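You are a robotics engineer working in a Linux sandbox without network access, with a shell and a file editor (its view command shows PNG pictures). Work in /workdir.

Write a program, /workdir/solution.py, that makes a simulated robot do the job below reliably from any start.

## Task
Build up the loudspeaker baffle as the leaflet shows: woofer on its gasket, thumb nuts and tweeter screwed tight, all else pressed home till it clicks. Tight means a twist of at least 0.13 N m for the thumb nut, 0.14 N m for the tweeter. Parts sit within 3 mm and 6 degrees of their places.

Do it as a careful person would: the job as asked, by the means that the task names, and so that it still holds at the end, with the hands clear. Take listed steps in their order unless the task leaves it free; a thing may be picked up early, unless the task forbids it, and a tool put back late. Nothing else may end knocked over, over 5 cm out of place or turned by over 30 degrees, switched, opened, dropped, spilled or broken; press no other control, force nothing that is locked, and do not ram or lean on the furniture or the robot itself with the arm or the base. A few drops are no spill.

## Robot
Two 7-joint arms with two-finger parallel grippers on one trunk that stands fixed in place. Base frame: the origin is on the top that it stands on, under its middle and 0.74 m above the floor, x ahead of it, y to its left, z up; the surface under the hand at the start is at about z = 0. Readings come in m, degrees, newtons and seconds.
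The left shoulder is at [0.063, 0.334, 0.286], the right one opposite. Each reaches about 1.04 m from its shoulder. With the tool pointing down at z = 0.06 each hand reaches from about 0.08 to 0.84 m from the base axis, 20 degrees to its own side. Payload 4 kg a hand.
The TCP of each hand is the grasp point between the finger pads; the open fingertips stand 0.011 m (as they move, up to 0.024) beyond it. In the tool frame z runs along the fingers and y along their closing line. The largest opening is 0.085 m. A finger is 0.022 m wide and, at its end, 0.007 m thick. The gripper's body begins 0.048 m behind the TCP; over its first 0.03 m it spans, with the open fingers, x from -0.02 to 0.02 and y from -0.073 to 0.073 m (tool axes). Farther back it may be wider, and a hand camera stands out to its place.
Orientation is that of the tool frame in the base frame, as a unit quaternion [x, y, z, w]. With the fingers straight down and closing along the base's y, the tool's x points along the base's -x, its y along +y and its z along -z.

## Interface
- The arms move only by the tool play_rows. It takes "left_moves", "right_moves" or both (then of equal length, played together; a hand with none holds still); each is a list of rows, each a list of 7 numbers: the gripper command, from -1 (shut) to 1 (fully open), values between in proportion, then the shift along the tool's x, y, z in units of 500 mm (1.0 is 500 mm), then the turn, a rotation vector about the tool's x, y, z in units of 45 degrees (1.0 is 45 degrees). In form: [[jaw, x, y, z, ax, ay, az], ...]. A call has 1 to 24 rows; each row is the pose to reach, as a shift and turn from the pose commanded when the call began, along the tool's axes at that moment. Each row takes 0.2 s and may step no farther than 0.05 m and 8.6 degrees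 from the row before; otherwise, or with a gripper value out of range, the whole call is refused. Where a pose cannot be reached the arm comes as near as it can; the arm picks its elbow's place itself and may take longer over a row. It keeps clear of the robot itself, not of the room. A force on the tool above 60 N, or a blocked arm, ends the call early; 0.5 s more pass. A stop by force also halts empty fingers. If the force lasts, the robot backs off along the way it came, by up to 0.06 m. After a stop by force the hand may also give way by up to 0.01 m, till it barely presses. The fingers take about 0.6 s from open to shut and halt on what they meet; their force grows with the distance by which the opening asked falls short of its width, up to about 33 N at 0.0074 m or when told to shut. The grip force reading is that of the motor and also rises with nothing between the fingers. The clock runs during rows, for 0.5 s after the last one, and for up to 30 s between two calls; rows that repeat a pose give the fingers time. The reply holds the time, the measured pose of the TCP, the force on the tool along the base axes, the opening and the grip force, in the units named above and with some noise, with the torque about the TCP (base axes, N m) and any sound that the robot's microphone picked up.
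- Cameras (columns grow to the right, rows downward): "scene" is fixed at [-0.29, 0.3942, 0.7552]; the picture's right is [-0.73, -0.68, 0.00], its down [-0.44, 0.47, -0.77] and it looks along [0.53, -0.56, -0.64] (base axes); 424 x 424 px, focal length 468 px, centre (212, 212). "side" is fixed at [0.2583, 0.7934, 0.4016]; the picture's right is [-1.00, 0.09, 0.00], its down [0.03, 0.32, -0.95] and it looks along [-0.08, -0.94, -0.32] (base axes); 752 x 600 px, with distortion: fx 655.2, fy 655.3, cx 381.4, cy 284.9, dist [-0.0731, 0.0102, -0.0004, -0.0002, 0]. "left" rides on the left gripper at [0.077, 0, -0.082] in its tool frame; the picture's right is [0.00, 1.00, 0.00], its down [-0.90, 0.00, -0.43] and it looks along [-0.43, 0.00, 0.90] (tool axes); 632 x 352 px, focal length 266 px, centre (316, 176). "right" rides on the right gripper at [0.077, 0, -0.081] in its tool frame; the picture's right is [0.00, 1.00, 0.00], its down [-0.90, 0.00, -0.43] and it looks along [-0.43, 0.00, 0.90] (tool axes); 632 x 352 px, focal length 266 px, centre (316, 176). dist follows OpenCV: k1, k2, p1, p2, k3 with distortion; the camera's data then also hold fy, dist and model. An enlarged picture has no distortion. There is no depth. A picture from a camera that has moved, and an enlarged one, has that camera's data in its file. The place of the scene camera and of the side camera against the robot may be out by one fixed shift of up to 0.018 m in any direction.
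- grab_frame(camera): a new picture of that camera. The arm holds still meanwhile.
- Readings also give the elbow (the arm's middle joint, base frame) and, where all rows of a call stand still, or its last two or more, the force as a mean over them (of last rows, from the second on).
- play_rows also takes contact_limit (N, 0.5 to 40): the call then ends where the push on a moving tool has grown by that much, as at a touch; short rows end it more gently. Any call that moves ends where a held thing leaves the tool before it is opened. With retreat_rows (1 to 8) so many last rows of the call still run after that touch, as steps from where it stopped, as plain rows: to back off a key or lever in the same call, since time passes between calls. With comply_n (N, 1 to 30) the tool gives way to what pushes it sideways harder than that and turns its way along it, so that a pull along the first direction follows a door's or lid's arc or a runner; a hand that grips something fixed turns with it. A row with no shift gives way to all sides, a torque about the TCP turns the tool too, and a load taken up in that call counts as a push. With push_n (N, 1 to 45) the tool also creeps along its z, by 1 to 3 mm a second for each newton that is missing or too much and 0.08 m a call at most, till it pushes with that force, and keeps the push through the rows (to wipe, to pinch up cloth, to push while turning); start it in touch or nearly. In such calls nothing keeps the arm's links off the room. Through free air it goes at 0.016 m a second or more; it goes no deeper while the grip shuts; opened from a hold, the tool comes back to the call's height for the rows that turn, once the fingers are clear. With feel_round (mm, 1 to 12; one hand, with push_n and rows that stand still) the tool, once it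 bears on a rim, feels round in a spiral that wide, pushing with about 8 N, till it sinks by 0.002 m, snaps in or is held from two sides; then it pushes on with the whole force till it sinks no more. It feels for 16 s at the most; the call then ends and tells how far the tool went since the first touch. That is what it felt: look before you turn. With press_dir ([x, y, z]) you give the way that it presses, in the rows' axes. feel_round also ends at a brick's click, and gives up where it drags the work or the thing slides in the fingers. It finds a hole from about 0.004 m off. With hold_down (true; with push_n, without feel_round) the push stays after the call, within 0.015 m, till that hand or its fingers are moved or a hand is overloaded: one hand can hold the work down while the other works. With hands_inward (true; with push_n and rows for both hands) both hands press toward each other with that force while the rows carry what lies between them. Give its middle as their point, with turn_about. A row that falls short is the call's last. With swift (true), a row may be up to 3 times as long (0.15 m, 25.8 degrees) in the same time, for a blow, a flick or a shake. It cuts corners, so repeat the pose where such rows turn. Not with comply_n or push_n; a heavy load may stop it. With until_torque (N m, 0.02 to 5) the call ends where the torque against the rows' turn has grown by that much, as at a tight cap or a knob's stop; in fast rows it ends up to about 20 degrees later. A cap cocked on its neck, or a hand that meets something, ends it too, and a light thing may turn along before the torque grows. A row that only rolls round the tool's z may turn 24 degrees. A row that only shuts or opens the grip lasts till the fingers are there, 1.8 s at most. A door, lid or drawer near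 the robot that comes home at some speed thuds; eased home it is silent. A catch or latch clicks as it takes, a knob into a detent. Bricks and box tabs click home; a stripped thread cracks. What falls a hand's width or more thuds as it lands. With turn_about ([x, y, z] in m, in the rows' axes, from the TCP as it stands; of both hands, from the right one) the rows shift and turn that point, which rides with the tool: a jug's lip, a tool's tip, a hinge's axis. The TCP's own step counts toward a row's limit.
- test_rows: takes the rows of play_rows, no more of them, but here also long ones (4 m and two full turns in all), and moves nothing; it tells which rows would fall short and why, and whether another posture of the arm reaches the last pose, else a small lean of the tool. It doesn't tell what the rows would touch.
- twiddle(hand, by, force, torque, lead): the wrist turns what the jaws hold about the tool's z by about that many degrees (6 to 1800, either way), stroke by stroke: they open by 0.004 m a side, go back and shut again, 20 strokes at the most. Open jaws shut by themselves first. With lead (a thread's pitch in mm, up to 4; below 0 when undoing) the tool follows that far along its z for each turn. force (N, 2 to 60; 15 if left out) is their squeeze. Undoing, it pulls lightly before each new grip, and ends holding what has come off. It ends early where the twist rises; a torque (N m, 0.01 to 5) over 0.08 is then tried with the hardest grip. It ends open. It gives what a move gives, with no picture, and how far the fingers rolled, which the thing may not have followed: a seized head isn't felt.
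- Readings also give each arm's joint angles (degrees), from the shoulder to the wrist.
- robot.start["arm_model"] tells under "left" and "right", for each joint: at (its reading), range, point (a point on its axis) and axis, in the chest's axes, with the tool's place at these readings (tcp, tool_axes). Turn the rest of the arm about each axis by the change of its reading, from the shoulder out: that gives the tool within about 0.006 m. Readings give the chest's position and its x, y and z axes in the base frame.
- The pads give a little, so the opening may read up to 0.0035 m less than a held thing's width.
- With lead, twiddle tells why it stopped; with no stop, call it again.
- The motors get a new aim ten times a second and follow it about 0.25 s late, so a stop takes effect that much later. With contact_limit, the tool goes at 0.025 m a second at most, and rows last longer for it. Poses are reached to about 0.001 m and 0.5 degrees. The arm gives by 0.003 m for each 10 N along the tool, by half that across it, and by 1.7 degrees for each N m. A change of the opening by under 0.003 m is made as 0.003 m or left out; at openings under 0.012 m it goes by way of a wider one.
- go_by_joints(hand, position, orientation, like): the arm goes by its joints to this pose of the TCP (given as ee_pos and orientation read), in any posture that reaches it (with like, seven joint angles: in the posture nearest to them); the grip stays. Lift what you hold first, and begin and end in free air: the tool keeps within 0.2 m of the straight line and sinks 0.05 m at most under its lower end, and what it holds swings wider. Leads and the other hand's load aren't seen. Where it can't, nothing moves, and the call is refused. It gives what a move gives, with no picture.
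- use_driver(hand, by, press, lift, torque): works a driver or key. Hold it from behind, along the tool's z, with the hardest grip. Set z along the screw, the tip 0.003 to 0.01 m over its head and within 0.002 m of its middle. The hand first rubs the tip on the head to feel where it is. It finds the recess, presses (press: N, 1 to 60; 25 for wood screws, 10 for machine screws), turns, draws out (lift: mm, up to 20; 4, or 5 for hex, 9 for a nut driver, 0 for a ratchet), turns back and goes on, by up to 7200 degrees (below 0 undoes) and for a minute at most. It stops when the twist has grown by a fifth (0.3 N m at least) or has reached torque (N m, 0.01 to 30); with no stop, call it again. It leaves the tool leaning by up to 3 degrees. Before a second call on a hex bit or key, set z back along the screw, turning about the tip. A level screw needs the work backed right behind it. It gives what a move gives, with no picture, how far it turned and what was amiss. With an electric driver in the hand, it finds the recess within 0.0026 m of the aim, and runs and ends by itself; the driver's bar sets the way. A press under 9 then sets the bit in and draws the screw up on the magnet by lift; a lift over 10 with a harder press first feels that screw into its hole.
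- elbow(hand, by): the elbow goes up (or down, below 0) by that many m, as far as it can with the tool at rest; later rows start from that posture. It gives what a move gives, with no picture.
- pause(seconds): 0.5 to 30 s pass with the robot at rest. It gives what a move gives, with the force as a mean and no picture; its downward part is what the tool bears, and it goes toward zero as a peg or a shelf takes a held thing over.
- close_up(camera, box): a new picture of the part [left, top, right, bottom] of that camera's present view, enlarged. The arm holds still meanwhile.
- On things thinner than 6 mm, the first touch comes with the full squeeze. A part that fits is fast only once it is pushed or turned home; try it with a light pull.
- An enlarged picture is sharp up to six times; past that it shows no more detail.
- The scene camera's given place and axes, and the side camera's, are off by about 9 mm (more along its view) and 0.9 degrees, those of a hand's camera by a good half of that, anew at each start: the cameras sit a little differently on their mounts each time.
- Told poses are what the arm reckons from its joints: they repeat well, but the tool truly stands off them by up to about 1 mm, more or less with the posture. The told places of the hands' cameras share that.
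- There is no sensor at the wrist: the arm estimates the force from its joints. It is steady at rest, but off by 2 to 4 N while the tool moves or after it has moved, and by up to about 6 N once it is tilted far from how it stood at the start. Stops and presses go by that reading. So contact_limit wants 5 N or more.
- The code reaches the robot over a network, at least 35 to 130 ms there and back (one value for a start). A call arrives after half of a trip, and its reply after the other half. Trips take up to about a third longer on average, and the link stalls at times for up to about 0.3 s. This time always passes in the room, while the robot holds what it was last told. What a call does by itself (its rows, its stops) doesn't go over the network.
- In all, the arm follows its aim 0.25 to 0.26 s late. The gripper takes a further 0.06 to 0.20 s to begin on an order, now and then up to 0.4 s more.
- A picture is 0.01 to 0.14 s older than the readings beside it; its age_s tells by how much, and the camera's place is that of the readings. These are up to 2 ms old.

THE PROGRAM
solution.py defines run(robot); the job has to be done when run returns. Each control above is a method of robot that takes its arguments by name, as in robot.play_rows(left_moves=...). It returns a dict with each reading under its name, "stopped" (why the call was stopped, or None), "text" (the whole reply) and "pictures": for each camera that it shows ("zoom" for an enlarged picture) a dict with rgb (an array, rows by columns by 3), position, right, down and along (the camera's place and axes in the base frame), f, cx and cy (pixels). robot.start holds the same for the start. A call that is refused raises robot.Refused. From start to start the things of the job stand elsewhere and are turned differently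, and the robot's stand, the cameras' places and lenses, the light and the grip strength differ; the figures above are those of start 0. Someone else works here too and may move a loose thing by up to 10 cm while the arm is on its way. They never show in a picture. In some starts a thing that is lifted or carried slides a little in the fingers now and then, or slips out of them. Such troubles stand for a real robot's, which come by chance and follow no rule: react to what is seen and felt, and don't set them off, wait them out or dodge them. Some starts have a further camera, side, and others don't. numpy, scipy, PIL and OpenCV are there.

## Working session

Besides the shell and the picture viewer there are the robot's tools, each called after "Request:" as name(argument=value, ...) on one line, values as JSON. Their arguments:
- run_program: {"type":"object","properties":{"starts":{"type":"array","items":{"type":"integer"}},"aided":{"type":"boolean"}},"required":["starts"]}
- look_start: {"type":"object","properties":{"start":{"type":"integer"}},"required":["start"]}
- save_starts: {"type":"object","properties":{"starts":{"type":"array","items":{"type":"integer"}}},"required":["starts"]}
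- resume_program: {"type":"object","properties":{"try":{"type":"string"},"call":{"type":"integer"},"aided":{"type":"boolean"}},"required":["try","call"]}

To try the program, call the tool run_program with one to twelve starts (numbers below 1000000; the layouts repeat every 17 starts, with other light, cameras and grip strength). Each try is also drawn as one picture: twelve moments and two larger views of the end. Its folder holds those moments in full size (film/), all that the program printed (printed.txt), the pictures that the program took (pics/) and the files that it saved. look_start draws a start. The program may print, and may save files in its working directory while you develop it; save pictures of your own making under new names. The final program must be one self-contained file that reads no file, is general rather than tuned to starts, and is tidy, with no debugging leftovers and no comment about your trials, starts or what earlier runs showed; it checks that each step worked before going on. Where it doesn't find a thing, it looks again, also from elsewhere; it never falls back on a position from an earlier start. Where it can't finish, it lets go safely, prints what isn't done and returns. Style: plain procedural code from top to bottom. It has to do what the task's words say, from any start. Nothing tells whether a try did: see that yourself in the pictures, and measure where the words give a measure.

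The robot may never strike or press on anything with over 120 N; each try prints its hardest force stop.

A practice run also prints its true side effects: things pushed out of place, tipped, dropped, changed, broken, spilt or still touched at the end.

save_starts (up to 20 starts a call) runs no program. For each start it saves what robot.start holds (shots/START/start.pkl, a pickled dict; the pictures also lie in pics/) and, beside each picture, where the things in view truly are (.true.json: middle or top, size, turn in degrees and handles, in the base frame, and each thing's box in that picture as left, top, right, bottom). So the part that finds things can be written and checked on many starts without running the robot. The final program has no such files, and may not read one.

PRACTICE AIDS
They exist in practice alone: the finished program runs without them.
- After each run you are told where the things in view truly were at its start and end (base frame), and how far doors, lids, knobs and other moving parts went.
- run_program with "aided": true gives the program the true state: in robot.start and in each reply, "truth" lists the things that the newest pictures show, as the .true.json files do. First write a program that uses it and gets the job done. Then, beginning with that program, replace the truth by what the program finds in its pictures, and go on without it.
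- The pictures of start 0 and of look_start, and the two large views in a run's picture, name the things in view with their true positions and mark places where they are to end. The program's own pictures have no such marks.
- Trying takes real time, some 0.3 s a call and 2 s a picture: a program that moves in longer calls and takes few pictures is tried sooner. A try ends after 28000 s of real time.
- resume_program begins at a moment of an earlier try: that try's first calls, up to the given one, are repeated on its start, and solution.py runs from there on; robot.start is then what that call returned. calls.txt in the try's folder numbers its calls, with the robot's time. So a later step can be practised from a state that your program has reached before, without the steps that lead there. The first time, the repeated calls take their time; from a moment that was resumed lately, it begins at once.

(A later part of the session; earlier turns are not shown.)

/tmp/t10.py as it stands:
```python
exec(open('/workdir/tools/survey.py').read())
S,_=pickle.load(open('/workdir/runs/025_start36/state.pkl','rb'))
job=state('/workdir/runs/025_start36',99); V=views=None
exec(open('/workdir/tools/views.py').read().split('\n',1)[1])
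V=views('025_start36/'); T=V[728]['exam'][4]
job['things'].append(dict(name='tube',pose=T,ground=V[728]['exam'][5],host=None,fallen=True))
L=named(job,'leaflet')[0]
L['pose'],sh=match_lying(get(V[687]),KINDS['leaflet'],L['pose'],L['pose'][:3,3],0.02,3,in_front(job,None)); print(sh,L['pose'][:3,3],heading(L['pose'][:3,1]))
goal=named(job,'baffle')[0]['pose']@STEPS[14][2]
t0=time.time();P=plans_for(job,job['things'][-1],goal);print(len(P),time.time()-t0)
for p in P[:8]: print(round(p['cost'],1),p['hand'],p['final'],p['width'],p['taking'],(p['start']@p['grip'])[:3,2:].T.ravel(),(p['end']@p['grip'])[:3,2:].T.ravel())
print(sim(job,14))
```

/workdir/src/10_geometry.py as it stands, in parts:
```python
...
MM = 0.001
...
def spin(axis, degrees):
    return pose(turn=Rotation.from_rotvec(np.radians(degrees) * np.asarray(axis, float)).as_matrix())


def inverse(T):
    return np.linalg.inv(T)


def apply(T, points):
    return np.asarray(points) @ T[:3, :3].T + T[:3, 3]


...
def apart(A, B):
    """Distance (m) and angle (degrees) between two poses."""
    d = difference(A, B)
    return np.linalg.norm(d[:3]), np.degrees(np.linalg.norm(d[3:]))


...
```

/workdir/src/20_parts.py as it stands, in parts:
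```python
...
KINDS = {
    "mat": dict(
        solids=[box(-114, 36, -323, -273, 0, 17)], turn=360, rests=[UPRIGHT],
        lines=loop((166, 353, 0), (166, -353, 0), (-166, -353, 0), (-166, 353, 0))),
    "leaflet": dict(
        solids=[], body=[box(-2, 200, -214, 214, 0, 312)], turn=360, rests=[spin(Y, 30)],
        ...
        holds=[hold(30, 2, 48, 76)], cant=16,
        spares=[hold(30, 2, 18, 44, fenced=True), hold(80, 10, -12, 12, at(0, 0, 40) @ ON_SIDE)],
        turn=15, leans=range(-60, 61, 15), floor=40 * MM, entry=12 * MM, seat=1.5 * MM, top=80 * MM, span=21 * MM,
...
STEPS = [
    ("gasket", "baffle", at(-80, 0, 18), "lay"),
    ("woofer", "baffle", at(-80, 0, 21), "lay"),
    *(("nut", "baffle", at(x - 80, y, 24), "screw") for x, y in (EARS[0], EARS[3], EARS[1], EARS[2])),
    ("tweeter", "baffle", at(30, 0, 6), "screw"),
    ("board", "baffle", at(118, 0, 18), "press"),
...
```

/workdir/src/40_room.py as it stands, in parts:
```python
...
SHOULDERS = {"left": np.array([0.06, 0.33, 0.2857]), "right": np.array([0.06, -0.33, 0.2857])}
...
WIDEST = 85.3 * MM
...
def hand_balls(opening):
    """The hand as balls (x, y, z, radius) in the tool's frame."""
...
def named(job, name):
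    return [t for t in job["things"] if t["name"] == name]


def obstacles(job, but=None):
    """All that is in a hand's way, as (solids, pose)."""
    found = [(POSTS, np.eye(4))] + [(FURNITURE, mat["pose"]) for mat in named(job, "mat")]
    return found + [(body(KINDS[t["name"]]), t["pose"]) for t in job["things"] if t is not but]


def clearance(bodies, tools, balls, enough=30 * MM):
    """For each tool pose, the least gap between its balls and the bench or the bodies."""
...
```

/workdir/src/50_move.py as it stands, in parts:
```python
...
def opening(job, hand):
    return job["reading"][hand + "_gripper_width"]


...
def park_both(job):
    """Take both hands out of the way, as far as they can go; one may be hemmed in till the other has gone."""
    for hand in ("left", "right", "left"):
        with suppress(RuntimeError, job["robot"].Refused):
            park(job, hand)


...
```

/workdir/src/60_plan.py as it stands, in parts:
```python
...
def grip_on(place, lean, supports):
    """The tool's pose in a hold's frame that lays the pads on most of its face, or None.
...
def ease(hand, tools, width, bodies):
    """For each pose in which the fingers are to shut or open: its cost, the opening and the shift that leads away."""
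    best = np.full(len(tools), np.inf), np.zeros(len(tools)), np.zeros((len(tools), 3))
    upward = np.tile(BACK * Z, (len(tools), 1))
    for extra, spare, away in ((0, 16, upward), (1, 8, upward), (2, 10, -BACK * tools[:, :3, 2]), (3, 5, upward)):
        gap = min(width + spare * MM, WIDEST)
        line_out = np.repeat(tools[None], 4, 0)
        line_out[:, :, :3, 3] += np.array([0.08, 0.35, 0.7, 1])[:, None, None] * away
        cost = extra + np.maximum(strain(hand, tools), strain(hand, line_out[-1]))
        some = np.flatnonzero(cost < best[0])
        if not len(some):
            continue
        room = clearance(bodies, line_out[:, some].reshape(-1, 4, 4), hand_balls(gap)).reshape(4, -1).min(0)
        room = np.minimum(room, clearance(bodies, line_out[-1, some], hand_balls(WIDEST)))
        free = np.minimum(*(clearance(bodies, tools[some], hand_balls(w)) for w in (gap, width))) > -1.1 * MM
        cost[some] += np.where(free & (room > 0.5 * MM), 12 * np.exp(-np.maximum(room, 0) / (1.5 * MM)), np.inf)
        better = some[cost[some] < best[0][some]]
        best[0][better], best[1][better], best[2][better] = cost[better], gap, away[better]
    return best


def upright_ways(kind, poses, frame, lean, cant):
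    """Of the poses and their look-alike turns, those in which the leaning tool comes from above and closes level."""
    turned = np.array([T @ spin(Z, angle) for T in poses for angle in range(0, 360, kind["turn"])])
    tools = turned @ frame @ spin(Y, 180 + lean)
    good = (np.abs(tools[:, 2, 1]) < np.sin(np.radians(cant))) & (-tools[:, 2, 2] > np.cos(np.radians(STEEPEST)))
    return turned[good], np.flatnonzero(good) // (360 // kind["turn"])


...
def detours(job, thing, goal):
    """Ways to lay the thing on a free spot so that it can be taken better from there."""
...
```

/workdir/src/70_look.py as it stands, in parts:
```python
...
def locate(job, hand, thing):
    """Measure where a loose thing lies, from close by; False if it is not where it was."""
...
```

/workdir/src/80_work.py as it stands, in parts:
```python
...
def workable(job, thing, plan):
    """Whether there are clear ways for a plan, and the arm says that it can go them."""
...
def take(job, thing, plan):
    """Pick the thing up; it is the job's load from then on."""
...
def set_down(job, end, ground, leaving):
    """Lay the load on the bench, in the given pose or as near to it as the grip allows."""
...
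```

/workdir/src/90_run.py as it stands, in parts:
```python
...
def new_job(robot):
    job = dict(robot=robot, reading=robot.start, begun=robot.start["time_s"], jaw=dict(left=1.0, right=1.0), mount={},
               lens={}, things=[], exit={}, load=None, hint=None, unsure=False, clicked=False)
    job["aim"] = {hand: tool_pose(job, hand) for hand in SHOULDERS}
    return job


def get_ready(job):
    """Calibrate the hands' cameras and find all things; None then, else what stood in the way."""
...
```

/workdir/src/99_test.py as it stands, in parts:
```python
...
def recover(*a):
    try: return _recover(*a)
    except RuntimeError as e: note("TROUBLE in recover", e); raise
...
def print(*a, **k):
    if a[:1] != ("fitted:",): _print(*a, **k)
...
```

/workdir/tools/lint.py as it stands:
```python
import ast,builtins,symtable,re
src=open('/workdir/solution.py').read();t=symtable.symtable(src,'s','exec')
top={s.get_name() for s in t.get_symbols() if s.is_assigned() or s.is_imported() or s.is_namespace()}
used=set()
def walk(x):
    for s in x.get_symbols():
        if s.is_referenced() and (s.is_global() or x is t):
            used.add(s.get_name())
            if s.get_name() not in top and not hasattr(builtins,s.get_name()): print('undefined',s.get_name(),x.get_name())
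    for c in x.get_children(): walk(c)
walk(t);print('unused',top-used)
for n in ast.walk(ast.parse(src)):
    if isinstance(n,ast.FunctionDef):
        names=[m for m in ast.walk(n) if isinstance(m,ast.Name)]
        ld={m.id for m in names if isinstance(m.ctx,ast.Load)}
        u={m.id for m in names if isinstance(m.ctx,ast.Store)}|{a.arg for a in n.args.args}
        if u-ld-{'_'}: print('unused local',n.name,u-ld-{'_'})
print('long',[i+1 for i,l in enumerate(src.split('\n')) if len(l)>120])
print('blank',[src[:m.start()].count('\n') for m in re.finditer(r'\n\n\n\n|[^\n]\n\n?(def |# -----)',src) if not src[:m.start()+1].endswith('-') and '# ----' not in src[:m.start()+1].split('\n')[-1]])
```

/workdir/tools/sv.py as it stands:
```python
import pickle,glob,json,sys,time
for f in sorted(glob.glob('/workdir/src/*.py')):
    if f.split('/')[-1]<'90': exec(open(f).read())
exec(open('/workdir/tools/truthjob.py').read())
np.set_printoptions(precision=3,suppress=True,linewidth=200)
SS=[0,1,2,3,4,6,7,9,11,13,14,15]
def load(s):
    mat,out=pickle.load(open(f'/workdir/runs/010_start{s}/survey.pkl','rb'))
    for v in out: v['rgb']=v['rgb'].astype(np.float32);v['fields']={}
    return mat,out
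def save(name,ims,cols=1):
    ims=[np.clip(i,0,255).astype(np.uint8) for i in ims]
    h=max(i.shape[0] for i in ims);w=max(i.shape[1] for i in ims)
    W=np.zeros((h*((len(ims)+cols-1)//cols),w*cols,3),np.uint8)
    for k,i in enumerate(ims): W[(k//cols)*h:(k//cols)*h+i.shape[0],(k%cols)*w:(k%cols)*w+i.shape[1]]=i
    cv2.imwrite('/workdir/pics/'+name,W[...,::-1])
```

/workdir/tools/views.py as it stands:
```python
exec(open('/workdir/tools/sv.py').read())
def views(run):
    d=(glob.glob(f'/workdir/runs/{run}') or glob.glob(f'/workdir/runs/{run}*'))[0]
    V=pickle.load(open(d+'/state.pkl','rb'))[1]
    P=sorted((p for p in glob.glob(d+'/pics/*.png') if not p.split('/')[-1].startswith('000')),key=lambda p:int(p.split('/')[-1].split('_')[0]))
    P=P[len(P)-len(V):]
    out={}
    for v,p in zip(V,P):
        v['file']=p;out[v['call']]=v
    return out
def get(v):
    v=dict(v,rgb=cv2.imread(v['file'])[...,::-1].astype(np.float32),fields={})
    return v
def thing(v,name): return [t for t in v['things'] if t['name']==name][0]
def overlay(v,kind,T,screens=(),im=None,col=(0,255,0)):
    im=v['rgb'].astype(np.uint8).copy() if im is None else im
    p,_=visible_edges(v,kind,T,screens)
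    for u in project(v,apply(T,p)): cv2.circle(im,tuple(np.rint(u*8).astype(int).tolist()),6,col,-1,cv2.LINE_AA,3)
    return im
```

```bash
cd /workdir; cat tools/survey.py; cat > /tmp/t11.py <<'EOF'
exec(open('/tmp/t10.py').read().split("t0=time.time()")[0])
thing=job['things'][-1]; kind=KINDS['tube']
print('tube',np.round(thing['pose'],3)); print('ground',np.round(thing['ground'],3))
print('tube in leaflet frame', np.round(apply(inverse(L['pose']@spin(Y,-30)),apply(thing['pose'],[[0,0,0],[0,0,0.08]])),3))
bodies=obstacles(job,thing); level=inverse(thing['ground'])
place=kind['spares'][1]
for lean in range(-180,180,15):
    starts,src=upright_ways(kind,level@[thing['pose']],place['frame'],lean,16)
    if not len(starts): continue
    grip,cover=grip_on(place,lean,[(starts[0]@place['frame'],1.2*MM)])
    if grip is None: print(lean,'nogrip'); continue
    g=place['frame']@grip; tools=thing['ground']@starts@g
    if lean in (0,15):
      for T in tools:
        print(lean,np.round(T[:3,3],3),np.round(T[:3,2],2),np.round(T[:3,1],2),[round(1000*clearance([b],T[None],hand_balls(WIDEST))[0],1) for b in bodies if clearance([b],T[None],hand_balls(WIDEST))[0]<0.002],[np.round(ease(h,T[None],place['width'],bodies)[0],1) for h in SHOULDERS])
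EOF
time python /tmp/t11.py
```

```text
exec(open('/workdir/tools/sv.py').read())
g=globals(); g['reachable']=lambda *a:True; g['park']=lambda *a:None; g['park_both']=lambda *a:None
def travel(job,hand,goal,load=None): pass
def state(d,k,old=False):
    S,_=pickle.load(open(d+'/state.pkl','rb')); job=pickle.loads(S[k][1]); job['aim']={h:parking(h) for h in SHOULDERS}
    L=named(job,'leaflet')[0]; L['pose']=L['pose']@spin(Y,-33)@at(-1.5,0,0)@spin(Y,30)
    return job
def sim(job,k):
    name,host,place,how=STEPS[k]; host=named(job,host)[0]; goal=host['pose']@place; out=''
    try:
        for _ in range(3):
            thing,plan=choose(job,name,goal,[]); tl=lambda T: round(np.degrees(np.arccos(np.clip(-T[2, 2], -1, 1)))) * (1 if T[2, 0] > 0 else -1)
            out+='%s%s %.0f(%d,%d) '%(plan['hand'][0],'F' if plan['final'] else 'D',plan['cost'],tl(plan['start']@plan['grip']),tl(plan['end']@plan['grip']))
            thing.update(pose=plan['end'],ground=np.eye(4))
            if plan['final']: break
        else: return out+'LOOP'
        kind=KINDS[name]; thing['host']=host
        if how=='screw': w=kind['holds'][0]['width']; stand_over(job,thing,thing['pose']@shift(0,0,kind['floor']+2*MM+fingertip(w))@DOWN,w)
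        elif how!='lay': sp=kind.get('span',0); stand_over(job,thing,thing['pose']@shift(0,0,kind['top']+fingertip(sp))@DOWN,sp)
    except RuntimeError as e: out+='FAIL '+str(e)
    return out
0.5663716814159292 [ 0.487 -0.371 -0.   ] 112.56619550586049
tube [[-0.04   0.56   0.827  0.536]
 [ 0.02   0.828 -0.56  -0.557]
 [-0.999 -0.006 -0.044  0.016]
 [ 0.     0.     0.     1.   ]]
ground [[ 1.     0.024  0.001  0.012]
 [-0.024  1.     0.006  0.014]
 [-0.001 -0.006  1.    -0.006]
 [ 0.     0.     0.     1.   ]]
tube in leaflet frame [[-0.026 -0.19   0.016]
 [ 0.018 -0.257  0.012]]
0 [ 0.567 -0.581  0.015] [-0.51 -0.71 -0.49] [ 0.83 -0.56 -0.04] [np.float64(-36.7), np.float64(-36.7), np.float64(-36.7), np.float64(-36.7), np.float64(-131.2), np.float64(-36.7), np.float64(-36.7), np.float64(-36.7), np.float64(-36.7), np.float64(-36.7), np.float64(-36.7), np.float64(-36.7), np.float64(-36.7), np.float64(-36.7), np.float64(-36.7), np.float64(-36.7), np.float64(-36.7), np.float64(-36.7), np.float64(-36.7), np.float64(-36.7)] [array([inf]), array([inf])]
0 [ 0.567 -0.581  0.014] [-0.42 -0.57 -0.7 ] [ 0.83 -0.56 -0.04] [np.float64(-6.8), np.float64(-6.8), np.float64(-6.8), np.float64(-6.8), np.float64(-89.9), np.float64(-6.8), np.float64(-6.8), np.float64(-6.8), np.float64(-6.8), np.float64(-6.8), np.float64(-6.8), np.float64(-6.8), np.float64(-6.8), np.float64(-6.8), np.float64(-6.8), np.float64(-6.8), np.float64(-6.8), np.float64(-6.8), np.float64(-6.8), np.float64(-6.8)] [array([inf]), array([inf])]
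0 [ 0.567 -0.581  0.013] [-0.31 -0.4  -0.86] [ 0.83 -0.56 -0.04] [np.float64(-4.0), np.float64(-4.0), np.float64(-4.0), np.float64(-4.0), np.float64(-74.6), np.float64(-4.0), np.float64(-4.0), np.float64(-4.0), np.float64(-4.0), np.float64(-4.0), np.float64(-4.0), np.float64(-4.0), np.float64(-4.0), np.float64(-4.0), np.float64(-4.0), np.float64(-4.0), np.float64(-4.0), np.float64(-4.0), np.float64(-4.0), np.float64(-4.0)] [array([inf]), array([inf])]
0 [ 0.567 -0.581  0.013] [-0.18 -0.19 -0.96] [ 0.83 -0.56 -0.04] [np.float64(-3.1), np.float64(-3.1), np.float64(-3.1), np.float64(-3.1), np.float64(-56.9), np.float64(-3.1), np.float64(-3.1), np.float64(-3.1), np.float64(-3.1), np.float64(-3.1), np.float64(-3.1), np.float64(-3.1), np.float64(-3.1), np.float64(-3.1), np.float64(-3.1), np.float64(-3.1), np.float64(-3.1), np.float64(-3.1), np.float64(-3.1), np.float64(-3.1)] [array([inf]), array([inf])]
0 [ 0.568 -0.581  0.012] [-0.04  0.02 -1.  ] [ 0.83 -0.56 -0.04] [np.float64(-1.3), np.float64(-1.3), np.float64(-1.3), np.float64(-1.3), np.float64(-34.4), np.float64(-1.3), np.float64(-1.3), np.float64(-1.3), np.float64(-1.3), np.float64(-1.3), np.float64(-1.3), np.float64(-1.3), np.float64(-1.3), np.float64(-1.3), np.float64(-1.3), np.float64(-1.3), np.float64(-1.3), np.float64(-1.3), np.float64(-1.3), np.float64(-1.3)] [array([inf]), array([inf])]
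0 [ 0.568 -0.58   0.012] [ 0.11  0.23 -0.97] [ 0.83 -0.56 -0.04] [np.float64(-4.1), np.float64(-4.1), np.float64(-4.1), np.float64(-4.1), np.float64(-8.2), np.float64(-4.1), np.float64(-4.1), np.float64(-4.1), np.float64(-4.1), np.float64(-4.1), np.float64(-4.1), np.float64(-4.1), np.float64(-4.1), np.float64(-4.1), np.float64(-4.1), np.float64(-4.1), np.float64(-4.1), np.float64(-4.1), np.float64(-4.1), np.float64(-4.1)] [array([inf]), array([inf])]
0 [ 0.568 -0.58   0.011] [ 0.25  0.43 -0.87] [ 0.83 -0.56 -0.04] [np.float64(-6.0), np.float64(-6.0), np.float64(-6.0), np.float64(-6.0), np.float64(-6.0), np.float64(-6.0), np.float64(-6.0), np.float64(-6.0), np.float64(-6.0), np.float64(-6.0), np.float64(-6.0), np.float64(-6.0), np.float64(-6.0), np.float64(-6.0), np.float64(-6.0), np.float64(-6.0), np.float64(-6.0), np.float64(-6.0), np.float64(-6.0), np.float64(-6.0)] [array([inf]), array([inf])]
0 [ 0.569 -0.579  0.011] [ 0.37  0.6  -0.71] [ 0.83 -0.56 -0.04] [np.float64(-6.6), np.float64(-22.2), np.float64(-6.6), np.float64(-6.6), np.float64(-6.6), np.float64(-6.6), np.float64(-6.6), np.float64(-6.6), np.float64(-6.6), np.float64(-6.6), np.float64(-6.6), np.float64(-6.6), np.float64(-6.6), np.float64(-6.6), np.float64(-6.6), np.float64(-6.6), np.float64(-6.6), np.float64(-6.6), np.float64(-6.6), np.float64(-6.6)] [array([inf]), array([inf])]
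0 [ 0.569 -0.578  0.011] [ 0.47  0.73 -0.5 ] [ 0.83 -0.56 -0.04] [np.float64(-6.1), np.float64(-50.7), np.float64(-6.1), np.float64(-6.1), np.float64(-6.1), np.float64(-6.1), np.float64(-6.1), np.float64(-6.1), np.float64(-6.1), np.float64(-6.1), np.float64(-6.1), np.float64(-6.1), np.float64(-6.1), np.float64(-6.1), np.float64(-6.1), np.float64(-6.1), np.float64(-6.1), np.float64(-6.1), np.float64(-6.1), np.float64(-6.1)] [array([inf]), array([inf])]
15 [ 0.567 -0.582  0.014] [-0.51 -0.71 -0.49] [ 0.83 -0.56 -0.04] [np.float64(-37.0), np.float64(-37.0), np.float64(-37.0), np.float64(-37.0), np.float64(-131.9), np.float64(-37.0), np.float64(-37.0), np.float64(-37.0), np.float64(-37.0), np.float64(-37.0), np.float64(-37.0), np.float64(-37.0), np.float64(-37.0), np.float64(-37.0), np.float64(-37.0), np.float64(-37.0), np.float64(-37.0), np.float64(-37.0), np.float64(-37.0), np.float64(-37.0)] [array([inf]), array([inf])]
15 [ 0.567 -0.582  0.013] [-0.42 -0.57 -0.7 ] [ 0.83 -0.56 -0.04] [np.float64(-7.3), np.float64(-7.3), np.float64(-7.3), np.float64(-7.3), np.float64(-89.4), np.float64(-7.3), np.float64(-7.3), np.float64(-7.3), np.float64(-7.3), np.float64(-7.3), np.float64(-7.3), np.float64(-7.3), np.float64(-7.3), np.float64(-7.3), np.float64(-7.3), np.float64(-7.3), np.float64(-7.3), np.float64(-7.3), np.float64(-7.3), np.float64(-7.3)] [array([inf]), array([inf])]
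15 [ 0.567 -0.582  0.013] [-0.31 -0.4  -0.86] [ 0.83 -0.56 -0.04] [np.float64(-4.7), np.float64(-4.7), np.float64(-4.7), np.float64(-4.7), np.float64(-74.2), np.float64(-4.7), np.float64(-4.7), np.float64(-4.7), np.float64(-4.7), np.float64(-4.7), np.float64(-4.7), np.float64(-4.7), np.float64(-4.7), np.float64(-4.7), np.float64(-4.7), np.float64(-4.7), np.float64(-4.7), np.float64(-4.7), np.float64(-4.7), np.float64(-4.7)] [array([inf]), array([inf])]
15 [ 0.567 -0.581  0.012] [-0.18 -0.19 -0.96] [ 0.83 -0.56 -0.04] [np.float64(-4.0), np.float64(-4.0), np.float64(-4.0), np.float64(-4.0), np.float64(-56.7), np.float64(-4.0), np.float64(-4.0), np.float64(-4.0), np.float64(-4.0), np.float64(-4.0), np.float64(-4.0), np.float64(-4.0), np.float64(-4.0), np.float64(-4.0), np.float64(-4.0), np.float64(-4.0), np.float64(-4.0), np.float64(-4.0), np.float64(-4.0), np.float64(-4.0)] [array([inf]), array([inf])]
15 [ 0.567 -0.581  0.011] [-0.04  0.02 -1.  ] [ 0.83 -0.56 -0.04] [np.float64(-2.2), np.float64(-2.2), np.float64(-2.2), np.float64(-2.2), np.float64(-34.7), np.float64(-2.2), np.float64(-2.2), np.float64(-2.2), np.float64(-2.2), np.float64(-2.2), np.float64(-2.2), np.float64(-2.2), np.float64(-2.2), np.float64(-2.2), np.float64(-2.2), np.float64(-2.2), np.float64(-2.2), np.float64(-2.2), np.float64(-2.2), np.float64(-2.2)] [array([inf]), array([inf])]
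15 [ 0.568 -0.58   0.011] [ 0.11  0.23 -0.97] [ 0.83 -0.56 -0.04] [np.float64(-5.1), np.float64(-5.1), np.float64(-5.1), np.float64(-5.1), np.float64(-8.7), np.float64(-5.1), np.float64(-5.1), np.float64(-5.1), np.float64(-5.1), np.float64(-5.1), np.float64(-5.1), np.float64(-5.1), np.float64(-5.1), np.float64(-5.1), np.float64(-5.1), np.float64(-5.1), np.float64(-5.1), np.float64(-5.1), np.float64(-5.1), np.float64(-5.1)] [array([inf]), array([inf])]
15 [ 0.568 -0.579  0.01 ] [ 0.25  0.43 -0.87] [ 0.83 -0.56 -0.04] [np.float64(-6.9), np.float64(-6.9), np.float64(-6.9), np.float64(-6.9), np.float64(-6.9), np.float64(-6.9), np.float64(-6.9), np.float64(-6.9), np.float64(-6.9), np.float64(-6.9), np.float64(-6.9), np.float64(-6.9), np.float64(-6.9), np.float64(-6.9), np.float64(-6.9), np.float64(-6.9), np.float64(-6.9), np.float64(-6.9), np.float64(-6.9), np.float64(-6.9)] [array([inf]), array([inf])]
15 [ 0.569 -0.579  0.01 ] [ 0.37  0.6  -0.71] [ 0.83 -0.56 -0.04] [np.float64(-7.5), np.float64(-22.6), np.float64(-7.5), np.float64(-7.5), np.float64(-7.5), np.float64(-7.5), np.float64(-7.5), np.float64(-7.5), np.float64(-7.5), np.float64(-7.5), np.float64(-7.5), np.float64(-7.5), np.float64(-7.5), np.float64(-7.5), np.float64(-7.5), np.float64(-7.5), np.float64(-7.5), np.float64(-7.5), np.float64(-7.5), np.float64(-7.5)] [array([inf]), array([inf])]
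15 [ 0.569 -0.578  0.011] [ 0.47  0.73 -0.5 ] [ 0.83 -0.56 -0.04] [np.float64(-6.7), np.float64(-50.6), np.float64(-6.7), np.float64(-6.7), np.float64(-6.7), np.float64(-6.7), np.float64(-6.7), np.float64(-6.7), np.float64(-6.7), np.float64(-6.7), np.float64(-6.7), np.float64(-6.7), np.float64(-6.7), np.float64(-6.7), np.float64(-6.7), np.float64(-6.7), np.float64(-6.7), np.float64(-6.7), np.float64(-6.7), np.float64(-6.7)] [array([inf]), array([inf])]
real	0m1.797s
user	0m1.887s
sys	0m0.094s
```

```bash
cd /workdir; sed -i 's/hold(80, 10, -12, 12, at(0, 0, 40) @ ON_SIDE)\]/hold(80, 10, -2, 14, at(0, 0, 40) @ ON_SIDE, True)]/' src/20_parts.py; grep -n "hold(80" src/20_parts.py; python tools/build.py --final; time python /tmp/t10.py; cat src/97_leaf.py; cat tools/build.py; cat tools/sv.py
```

```text
132:        spares=[hold(30, 2, 18, 44, fenced=True), hold(80, 10, -2, 14, at(0, 0, 40) @ ON_SIDE, True)],
0.5663716814159292 [ 0.487 -0.371 -0.   ] 112.56619550586049
33 8.644258975982666
9.4 right False 0.08 (np.float64(0.0853), array([0.   , 0.   , 0.045])) [ 0.246  0.432 -0.868  0.567 -0.582  0.024] [-0.041 -0.024 -0.999  0.479 -0.019  0.028]
9.5 right False 0.08 (np.float64(0.0853), array([0.   , 0.   , 0.045])) [ 0.107  0.234 -0.966  0.562 -0.589  0.023] [-0.041 -0.024 -0.999  0.485 -0.029  0.029]
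9.6 right False 0.08 (np.float64(0.0853), array([0.   , 0.   , 0.045])) [ 0.107  0.234 -0.966  0.564 -0.587  0.026] [-0.041 -0.024 -0.999  0.483 -0.025  0.031]
9.6 right False 0.08 (np.float64(0.0853), array([0.   , 0.   , 0.045])) [ 0.107  0.234 -0.966  0.561 -0.59   0.019] [-0.041 -0.024 -0.999  0.486 -0.031  0.026]
9.7 right False 0.08 (np.float64(0.0853), array([0.   , 0.   , 0.045])) [ 0.246  0.432 -0.868  0.568 -0.581  0.027] [-0.041 -0.024 -0.999  0.478 -0.016  0.03 ]
9.7 right False 0.08 (np.float64(0.0853), array([0.   , 0.   , 0.045])) [ 0.246  0.432 -0.868  0.563 -0.588  0.023] [-0.041 -0.024 -0.999  0.483 -0.024  0.03 ]
9.8 right False 0.08 (np.float64(0.0853), array([0.   , 0.   , 0.045])) [ 0.246  0.432 -0.868  0.568 -0.581  0.029] [-0.041 -0.024 -0.999  0.478 -0.016  0.031]
9.9 right False 0.08 (np.float64(0.0853), array([0.   , 0.   , 0.045])) [ 0.246  0.432 -0.868  0.569 -0.58   0.03 ] [-0.041 -0.024 -0.999  0.477 -0.014  0.031]
rD 9(30,-3) lF 3(-33,60) 
def run(robot):
    job = new_job(robot)
    for hand in ("right", "left"):
        straighten(job, hand, parking(hand)); calibrate(job, hand)
    find_baffle(job)
    mat = named(job, "mat")[0]["pose"]
    DBG["quiet"] = True
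    t0 = time.time()
    try: find_leaflet(job)
    except RuntimeError as e: print(e)
    if named(job, "leaflet"):
        T = inverse(mat) @ named(job, "leaflet")[0]["pose"]; print((T[:3, 3] * 1000).round(1), round(heading(T[:3, 1]), 1), round(time.time() - t0))
    for point in ((0, -0.1, 0), (0, 0.1, 0)):
        hand = go_over(job, apply(mat, point), 0.29, 0, 35)
        if hand: picture(job, hand, TILE)
    park_both(job)
    checkpoint(job, 99)
import sys,base64,pickle,glob,argparse
ap=argparse.ArgumentParser();ap.add_argument('--layout',type=int);ap.add_argument('--resume',nargs=2);ap.add_argument('--only',default='');ap.add_argument('--stop',action='store_true');ap.add_argument('--final',action='store_true');ap.add_argument('--test',default='99_test')
a=ap.parse_args()
core='\n\n\n'.join(open(f).read().strip('\n') for f in sorted(glob.glob('/workdir/src/*.py')) if f.split('/')[-1]<'95')+'\n'
if a.final: out=core.rstrip()+'\n'
else:
    lay='None';res='None'
    if a.layout is not None:
        exec(core);exec(open('/workdir/tools/truthjob.py').read());lay=repr(base64.b64encode(pickle.dumps(layout(a.layout))))
    if a.resume:
        st=pickle.load(open(f'/workdir/runs/{a.resume[0]}/state.pkl','rb'))[0][int(a.resume[1])]
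        res=repr(base64.b64encode(pickle.dumps((int(a.resume[1]),*st))));print('resume at call',st[0])
    out=core+open('/workdir/src/95_debug.py').read()+f'\nLAYOUT={lay}\nRESUME={res}\nONLY=[{a.only}]\nSTOP={a.stop}\n'+open(f'/workdir/src/{a.test}.py').read()
open('/workdir/solution.py','w').write(out);compile(out,'s','exec')
import pickle,glob,json,sys,time
for f in sorted(glob.glob('/workdir/src/*.py')):
    if f.split('/')[-1]<'90': exec(open(f).read())
exec(open('/workdir/tools/truthjob.py').read())
np.set_printoptions(precision=3,suppress=True,linewidth=200)
SS=[0,1,2,3,4,6,7,9,11,13,14,15]
def load(s):
    mat,out=pickle.load(open(f'/workdir/runs/010_start{s}/survey.pkl','rb'))
    for v in out: v['rgb']=v['rgb'].astype(np.float32);v['fields']={}
    return mat,out
def save(name,ims,cols=1):
    ims=[np.clip(i,0,255).astype(np.uint8) for i in ims]
    h=max(i.shape[0] for i in ims);w=max(i.shape[1] for i in ims)
    W=np.zeros((h*((len(ims)+cols-1)//cols),w*cols,3),np.uint8)
    for k,i in enumerate(ims): W[(k//cols)*h:(k//cols)*h+i.shape[0],(k%cols)*w:(k%cols)*w+i.shape[1]]=i
    cv2.imwrite('/workdir/pics/'+name,W[...,::-1])
real	0m18.756s
user	0m18.846s
sys	0m0.096s
```

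```bash
cd /workdir; python - <<'EOF'
p='src/60_plan.py'; s=open(p).read()
s=s.replace("""        gap = min(width + spare * MM, WIDEST)
        line_out""","""        gap = width + spare * MM
        line_out""")
s=s.replace("""        if not len(some):
            continue
        room = clearance(bodies, line_out""","""        if gap > WIDEST or not len(some):
            continue
        room = clearance(bodies, line_out""")
open(p,'w').write(s)
EOF
grep -n "gap > WIDEST" src/60_plan.py; python /tmp/t10.py | tail -4
cat > src/97_ends.py <<'EOF'

def run(robot):
    job = new_job(robot)
    print(get_ready(job))
    kind = KINDS["tube"]
    kind["spares"] = kind["spares"][1:]
    keep = kind["holds"]
    goal = named(job, "baffle")[0]["pose"] @ STEPS[14][2]
    for thing in named(job, "tube"):
        print("tube", thing["pose"][:3, 2:].T.round(3))
        if abs(thing["pose"][2, 2]) > 0.5:
            continue
        kind["holds"] = []
        plans = sorted(detours(job, thing, goal), key=lambda p: p["cost"] - 5 * (-(p["start"] @ p["grip"])[2, 2] < 0.9))
        kind["holds"] = keep
        try:
            plan = next(p for p in plans[:20] if workable(job, thing, p))
            print("plan", plan["hand"], plan["cost"], (plan["start"] @ plan["grip"])[:3, 2:].T.round(3), (plan["end"] @ plan["grip"])[:3, 2:].T.round(3))
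            take(job, thing, plan)
            print("held", opening(job, plan["hand"]))
            set_down(job, plan["end"], np.eye(4), plan["leaving"])
            before = thing["pose"].copy()
            print("located", locate(job, plan["hand"], thing), apart(before, thing["pose"]))
        except (RuntimeError, StopIteration) as e:
            print("TROUBLE", repr(e))
            recover(job)
    park_both(job)
EOF
python tools/build.py --test 97_ends
```

```text
40:        if gap > WIDEST or not len(some):
15.7 right False 0.08 (np.float64(0.085), array([0.   , 0.   , 0.045])) [ 0.246  0.432 -0.868  0.563 -0.588  0.023] [-0.041 -0.024 -0.999  0.483 -0.024  0.03 ]
15.8 right False 0.08 (np.float64(0.085), array([0.   , 0.   , 0.045])) [ 0.246  0.432 -0.868  0.568 -0.581  0.029] [-0.041 -0.024 -0.999  0.478 -0.016  0.031]
15.9 right False 0.08 (np.float64(0.085), array([0.   , 0.   , 0.045])) [ 0.246  0.432 -0.868  0.569 -0.58   0.03 ] [-0.041 -0.024 -0.999  0.477 -0.014  0.031]
rD 15(30,-3) lF 3(-33,60) 
```

Request:
run_program(starts=[36,41])

```text
start 36: the program ran to its end; ended at 182 s after 102 calls; force stops 0; side effects: none; picture: runs/027_start36/film.png
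truly, at the start (base frame, m): loudspeaker baffle middle [0.372, -0.29, 0.018], turned -90.0 degrees; woofer gasket middle [0.297, -0.035, 0.01], turned 90.0 degrees; woofer middle [0.462, -0.02, 0.026], turned -90.0 degrees; thumb nut middle [0.107, -0.211, 0.007], turned -10.0 degrees; thumb nut middle [0.246, -0.429, 0.007], turned 97.0 degrees; thumb nut middle [0.177, -0.341, 0.007], turned 135.0 degrees; thumb nut middle [0.216, -0.178, 0.007], turned -1.0 degrees; tweeter middle [0.482, -0.588, 0.018], turned -90.0 degrees; port tube middle [0.496, -0.48, 0.017], turned -97.0 degrees; port tube middle [0.577, -0.569, 0.017], turned -40.0 degrees; crossover board middle [0.321, -0.516, 0.013], turned -88.0 degrees; large coil middle [0.084, -0.558, 0.01], turned 140.0 degrees; small coil middle [0.195, -0.403, 0.01], turned -1.0 degrees; bass capacitor middle [0.108, -0.46, 0.007], turned -40.0 degrees; treble capacitor middle [0.181, -0.472, 0.005], turned -23.0 degrees; ceramic resistor middle [0.425, -0.621, 0.005], turned -101.0 degrees
truly, at the end (base frame, m): loudspeaker baffle middle [0.372, -0.29, 0.018], turned -90.0 degrees; woofer gasket middle [0.297, -0.035, 0.01], turned 90.0 degrees; woofer middle [0.462, -0.02, 0.026], turned -90.0 degrees; thumb nut middle [0.107, -0.211, 0.007], turned -10.0 degrees; thumb nut middle [0.246, -0.429, 0.007], turned 97.0 degrees; thumb nut middle [0.177, -0.341, 0.007], turned 135.0 degrees; thumb nut middle [0.216, -0.178, 0.007], turned -1.0 degrees; tweeter middle [0.482, -0.588, 0.018], turned -90.0 degrees; port tube middle [0.18, 0.024, 0.016], turned 86.0 degrees; port tube middle [0.18, -0.604, 0.016], turned 27.0 degrees; crossover board middle [0.321, -0.516, 0.013], turned -88.0 degrees; large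 coil middle [0.084, -0.558, 0.01], turned 140.0 degrees; small coil middle [0.195, -0.403, 0.01], turned -1.0 degrees; bass capacitor middle [0.108, -0.46, 0.007], turned -40.0 degrees; treble capacitor middle [0.181, -0.472, 0.005], turned -23.0 degrees; ceramic resistor middle [0.425, -0.621, 0.005], turned -101.0 degrees
None
tube [[ 0.762 -0.646 -0.047]
 [ 0.547 -0.542  0.019]]
plan right 52.48025359178266 [[ 0.292  0.408 -0.865]
 [ 0.576 -0.57   0.03 ]] [[-0.024  0.041 -0.999]
 [ 0.186 -0.601  0.03 ]]
held 0.08
located True (np.float64(0.0013695158291071614), np.float64(0.5411382020071679))
tube [[-0.126 -0.991 -0.047]
 [ 0.501 -0.44   0.019]]
plan right 51.507258588353324 [[ 0.006  0.047 -0.999]
 [ 0.487 -0.478  0.017]] [[-0.047 -0.    -0.999]
 [ 0.18   0.009  0.017]]
held 0.08
located False (np.float64(2.7755575615628914e-17), np.float64(2.4730334117791535e-16))

start 41: the program ran to its end; ended at 155 s after 100 calls; force stops 0; side effects: none; picture: runs/027_start41/film.png
truly, at the start (base frame, m): loudspeaker baffle middle [0.372, -0.09, 0.018], turned -90.0 degrees; woofer gasket middle [0.29, 0.165, 0.01], turned 91.0 degrees; woofer middle [0.462, 0.184, 0.026], turned -86.0 degrees; thumb nut middle [0.233, 0.021, 0.007], turned -132.0 degrees; thumb nut middle [0.136, -0.142, 0.007], turned 33.0 degrees; thumb nut middle [0.125, -0.055, 0.007], turned 57.0 degrees; thumb nut middle [0.212, -0.433, 0.007], turned -11.0 degrees; tweeter middle [0.579, -0.373, 0.018], turned -123.0 degrees; port tube middle [0.467, -0.308, 0.017], turned 122.0 degrees; port tube middle [0.206, -0.094, 0.017], turned 104.0 degrees; crossover board middle [0.322, -0.299, 0.013], turned -90.0 degrees; large coil middle [0.118, 0.021, 0.01],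 turned 178.0 degrees; small coil middle [0.118, -0.256, 0.01], turned -154.0 degrees; bass capacitor middle [0.509, -0.197, 0.007], turned 89.0 degrees; treble capacitor middle [0.337, -0.46, 0.005], turned 35.0 degrees; ceramic resistor middle [0.199, -0.229, 0.005], turned -57.0 degrees
truly, at the end (base frame, m): loudspeaker baffle middle [0.372, -0.09, 0.018], turned -90.0 degrees; woofer gasket middle [0.29, 0.165, 0.01], turned 91.0 degrees; woofer middle [0.462, 0.184, 0.026], turned -86.0 degrees; thumb nut middle [0.233, 0.021, 0.007], turned -132.0 degrees; thumb nut middle [0.136, -0.142, 0.007], turned 33.0 degrees; thumb nut middle [0.125, -0.055, 0.007], turned 57.0 degrees; thumb nut middle [0.212, -0.433, 0.007], turned -11.0 degrees; tweeter middle [0.579, -0.373, 0.018], turned -123.0 degrees; port tube middle [0.184, 0.076, 0.016], turned 153.0 degrees; port tube middle [0.221, -0.164, 0.016], turned 33.0 degrees; crossover board middle [0.322, -0.299, 0.013], turned -90.0 degrees; large coil middle [0.118, 0.021, 0.01], turned 178.0 degrees; small coil middle [0.118, -0.256, 0.01], turned -154.0 degrees; bass capacitor middle [0.509, -0.197, 0.007], turned 89.0 degrees; treble capacitor middle [0.337, -0.46, 0.005], turned 35.0 degrees; ceramic resistor middle [0.199, -0.229, 0.005], turned -57.0 degrees
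None
tube [[-0.525  0.85  -0.047]
 [ 0.489 -0.341  0.019]]
plan right 54.28802179184732 [[ 0.447  0.228 -0.865]
 [ 0.475 -0.302  0.026]] [[ 0.024  0.041 -0.999]
 [ 0.171  0.083  0.02 ]]
held 0.08
located True (np.float64(0.002586436861369183), np.float64(0.07885732536041676))
tube [[-0.249  0.967 -0.047]
 [ 0.215 -0.132  0.019]]
plan left 53.071103701277764 [[ 0.494  0.085 -0.865]
 [ 0.214 -0.091  0.019]] [[ 0.024 -0.041 -0.999]
 [ 0.23  -0.159  0.014]]
held 0.08
located True (np.float64(0.0032559102710081294), np.float64(1.0078437238421976))
```

```bash
cd /workdir; rm -rf src_bak_1850; cp -r src src_bak_1850; python tools/build.py --final; python tools/lint.py; cp solution.py /tmp/final_1850.py; md5sum solution.py; tail -20 solution.py
```

```text
unused {'FINGER_EDGES', 'run'}
long []
blank []
9f755ed567a3609b25c2774c00093718  solution.py
        find_leaflet(job)
        find_parts(job)
    except (RuntimeError, job["robot"].Refused) as error:
        return str(error)
    return None


def run(robot):
    job = new_job(robot)
    to_do = list(STEPS)
    trouble = get_ready(job)
    while to_do and not trouble:
        trouble = do_step(job, *to_do[0])
        if not trouble:
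            print("fitted:", to_do.pop(0)[0])
    for _ in range(3):
        with suppress(RuntimeError, robot.Refused):
            recover(job)
    if trouble:
        print("not done:", ", ".join(step[0] for step in to_do), "-", trouble)
```

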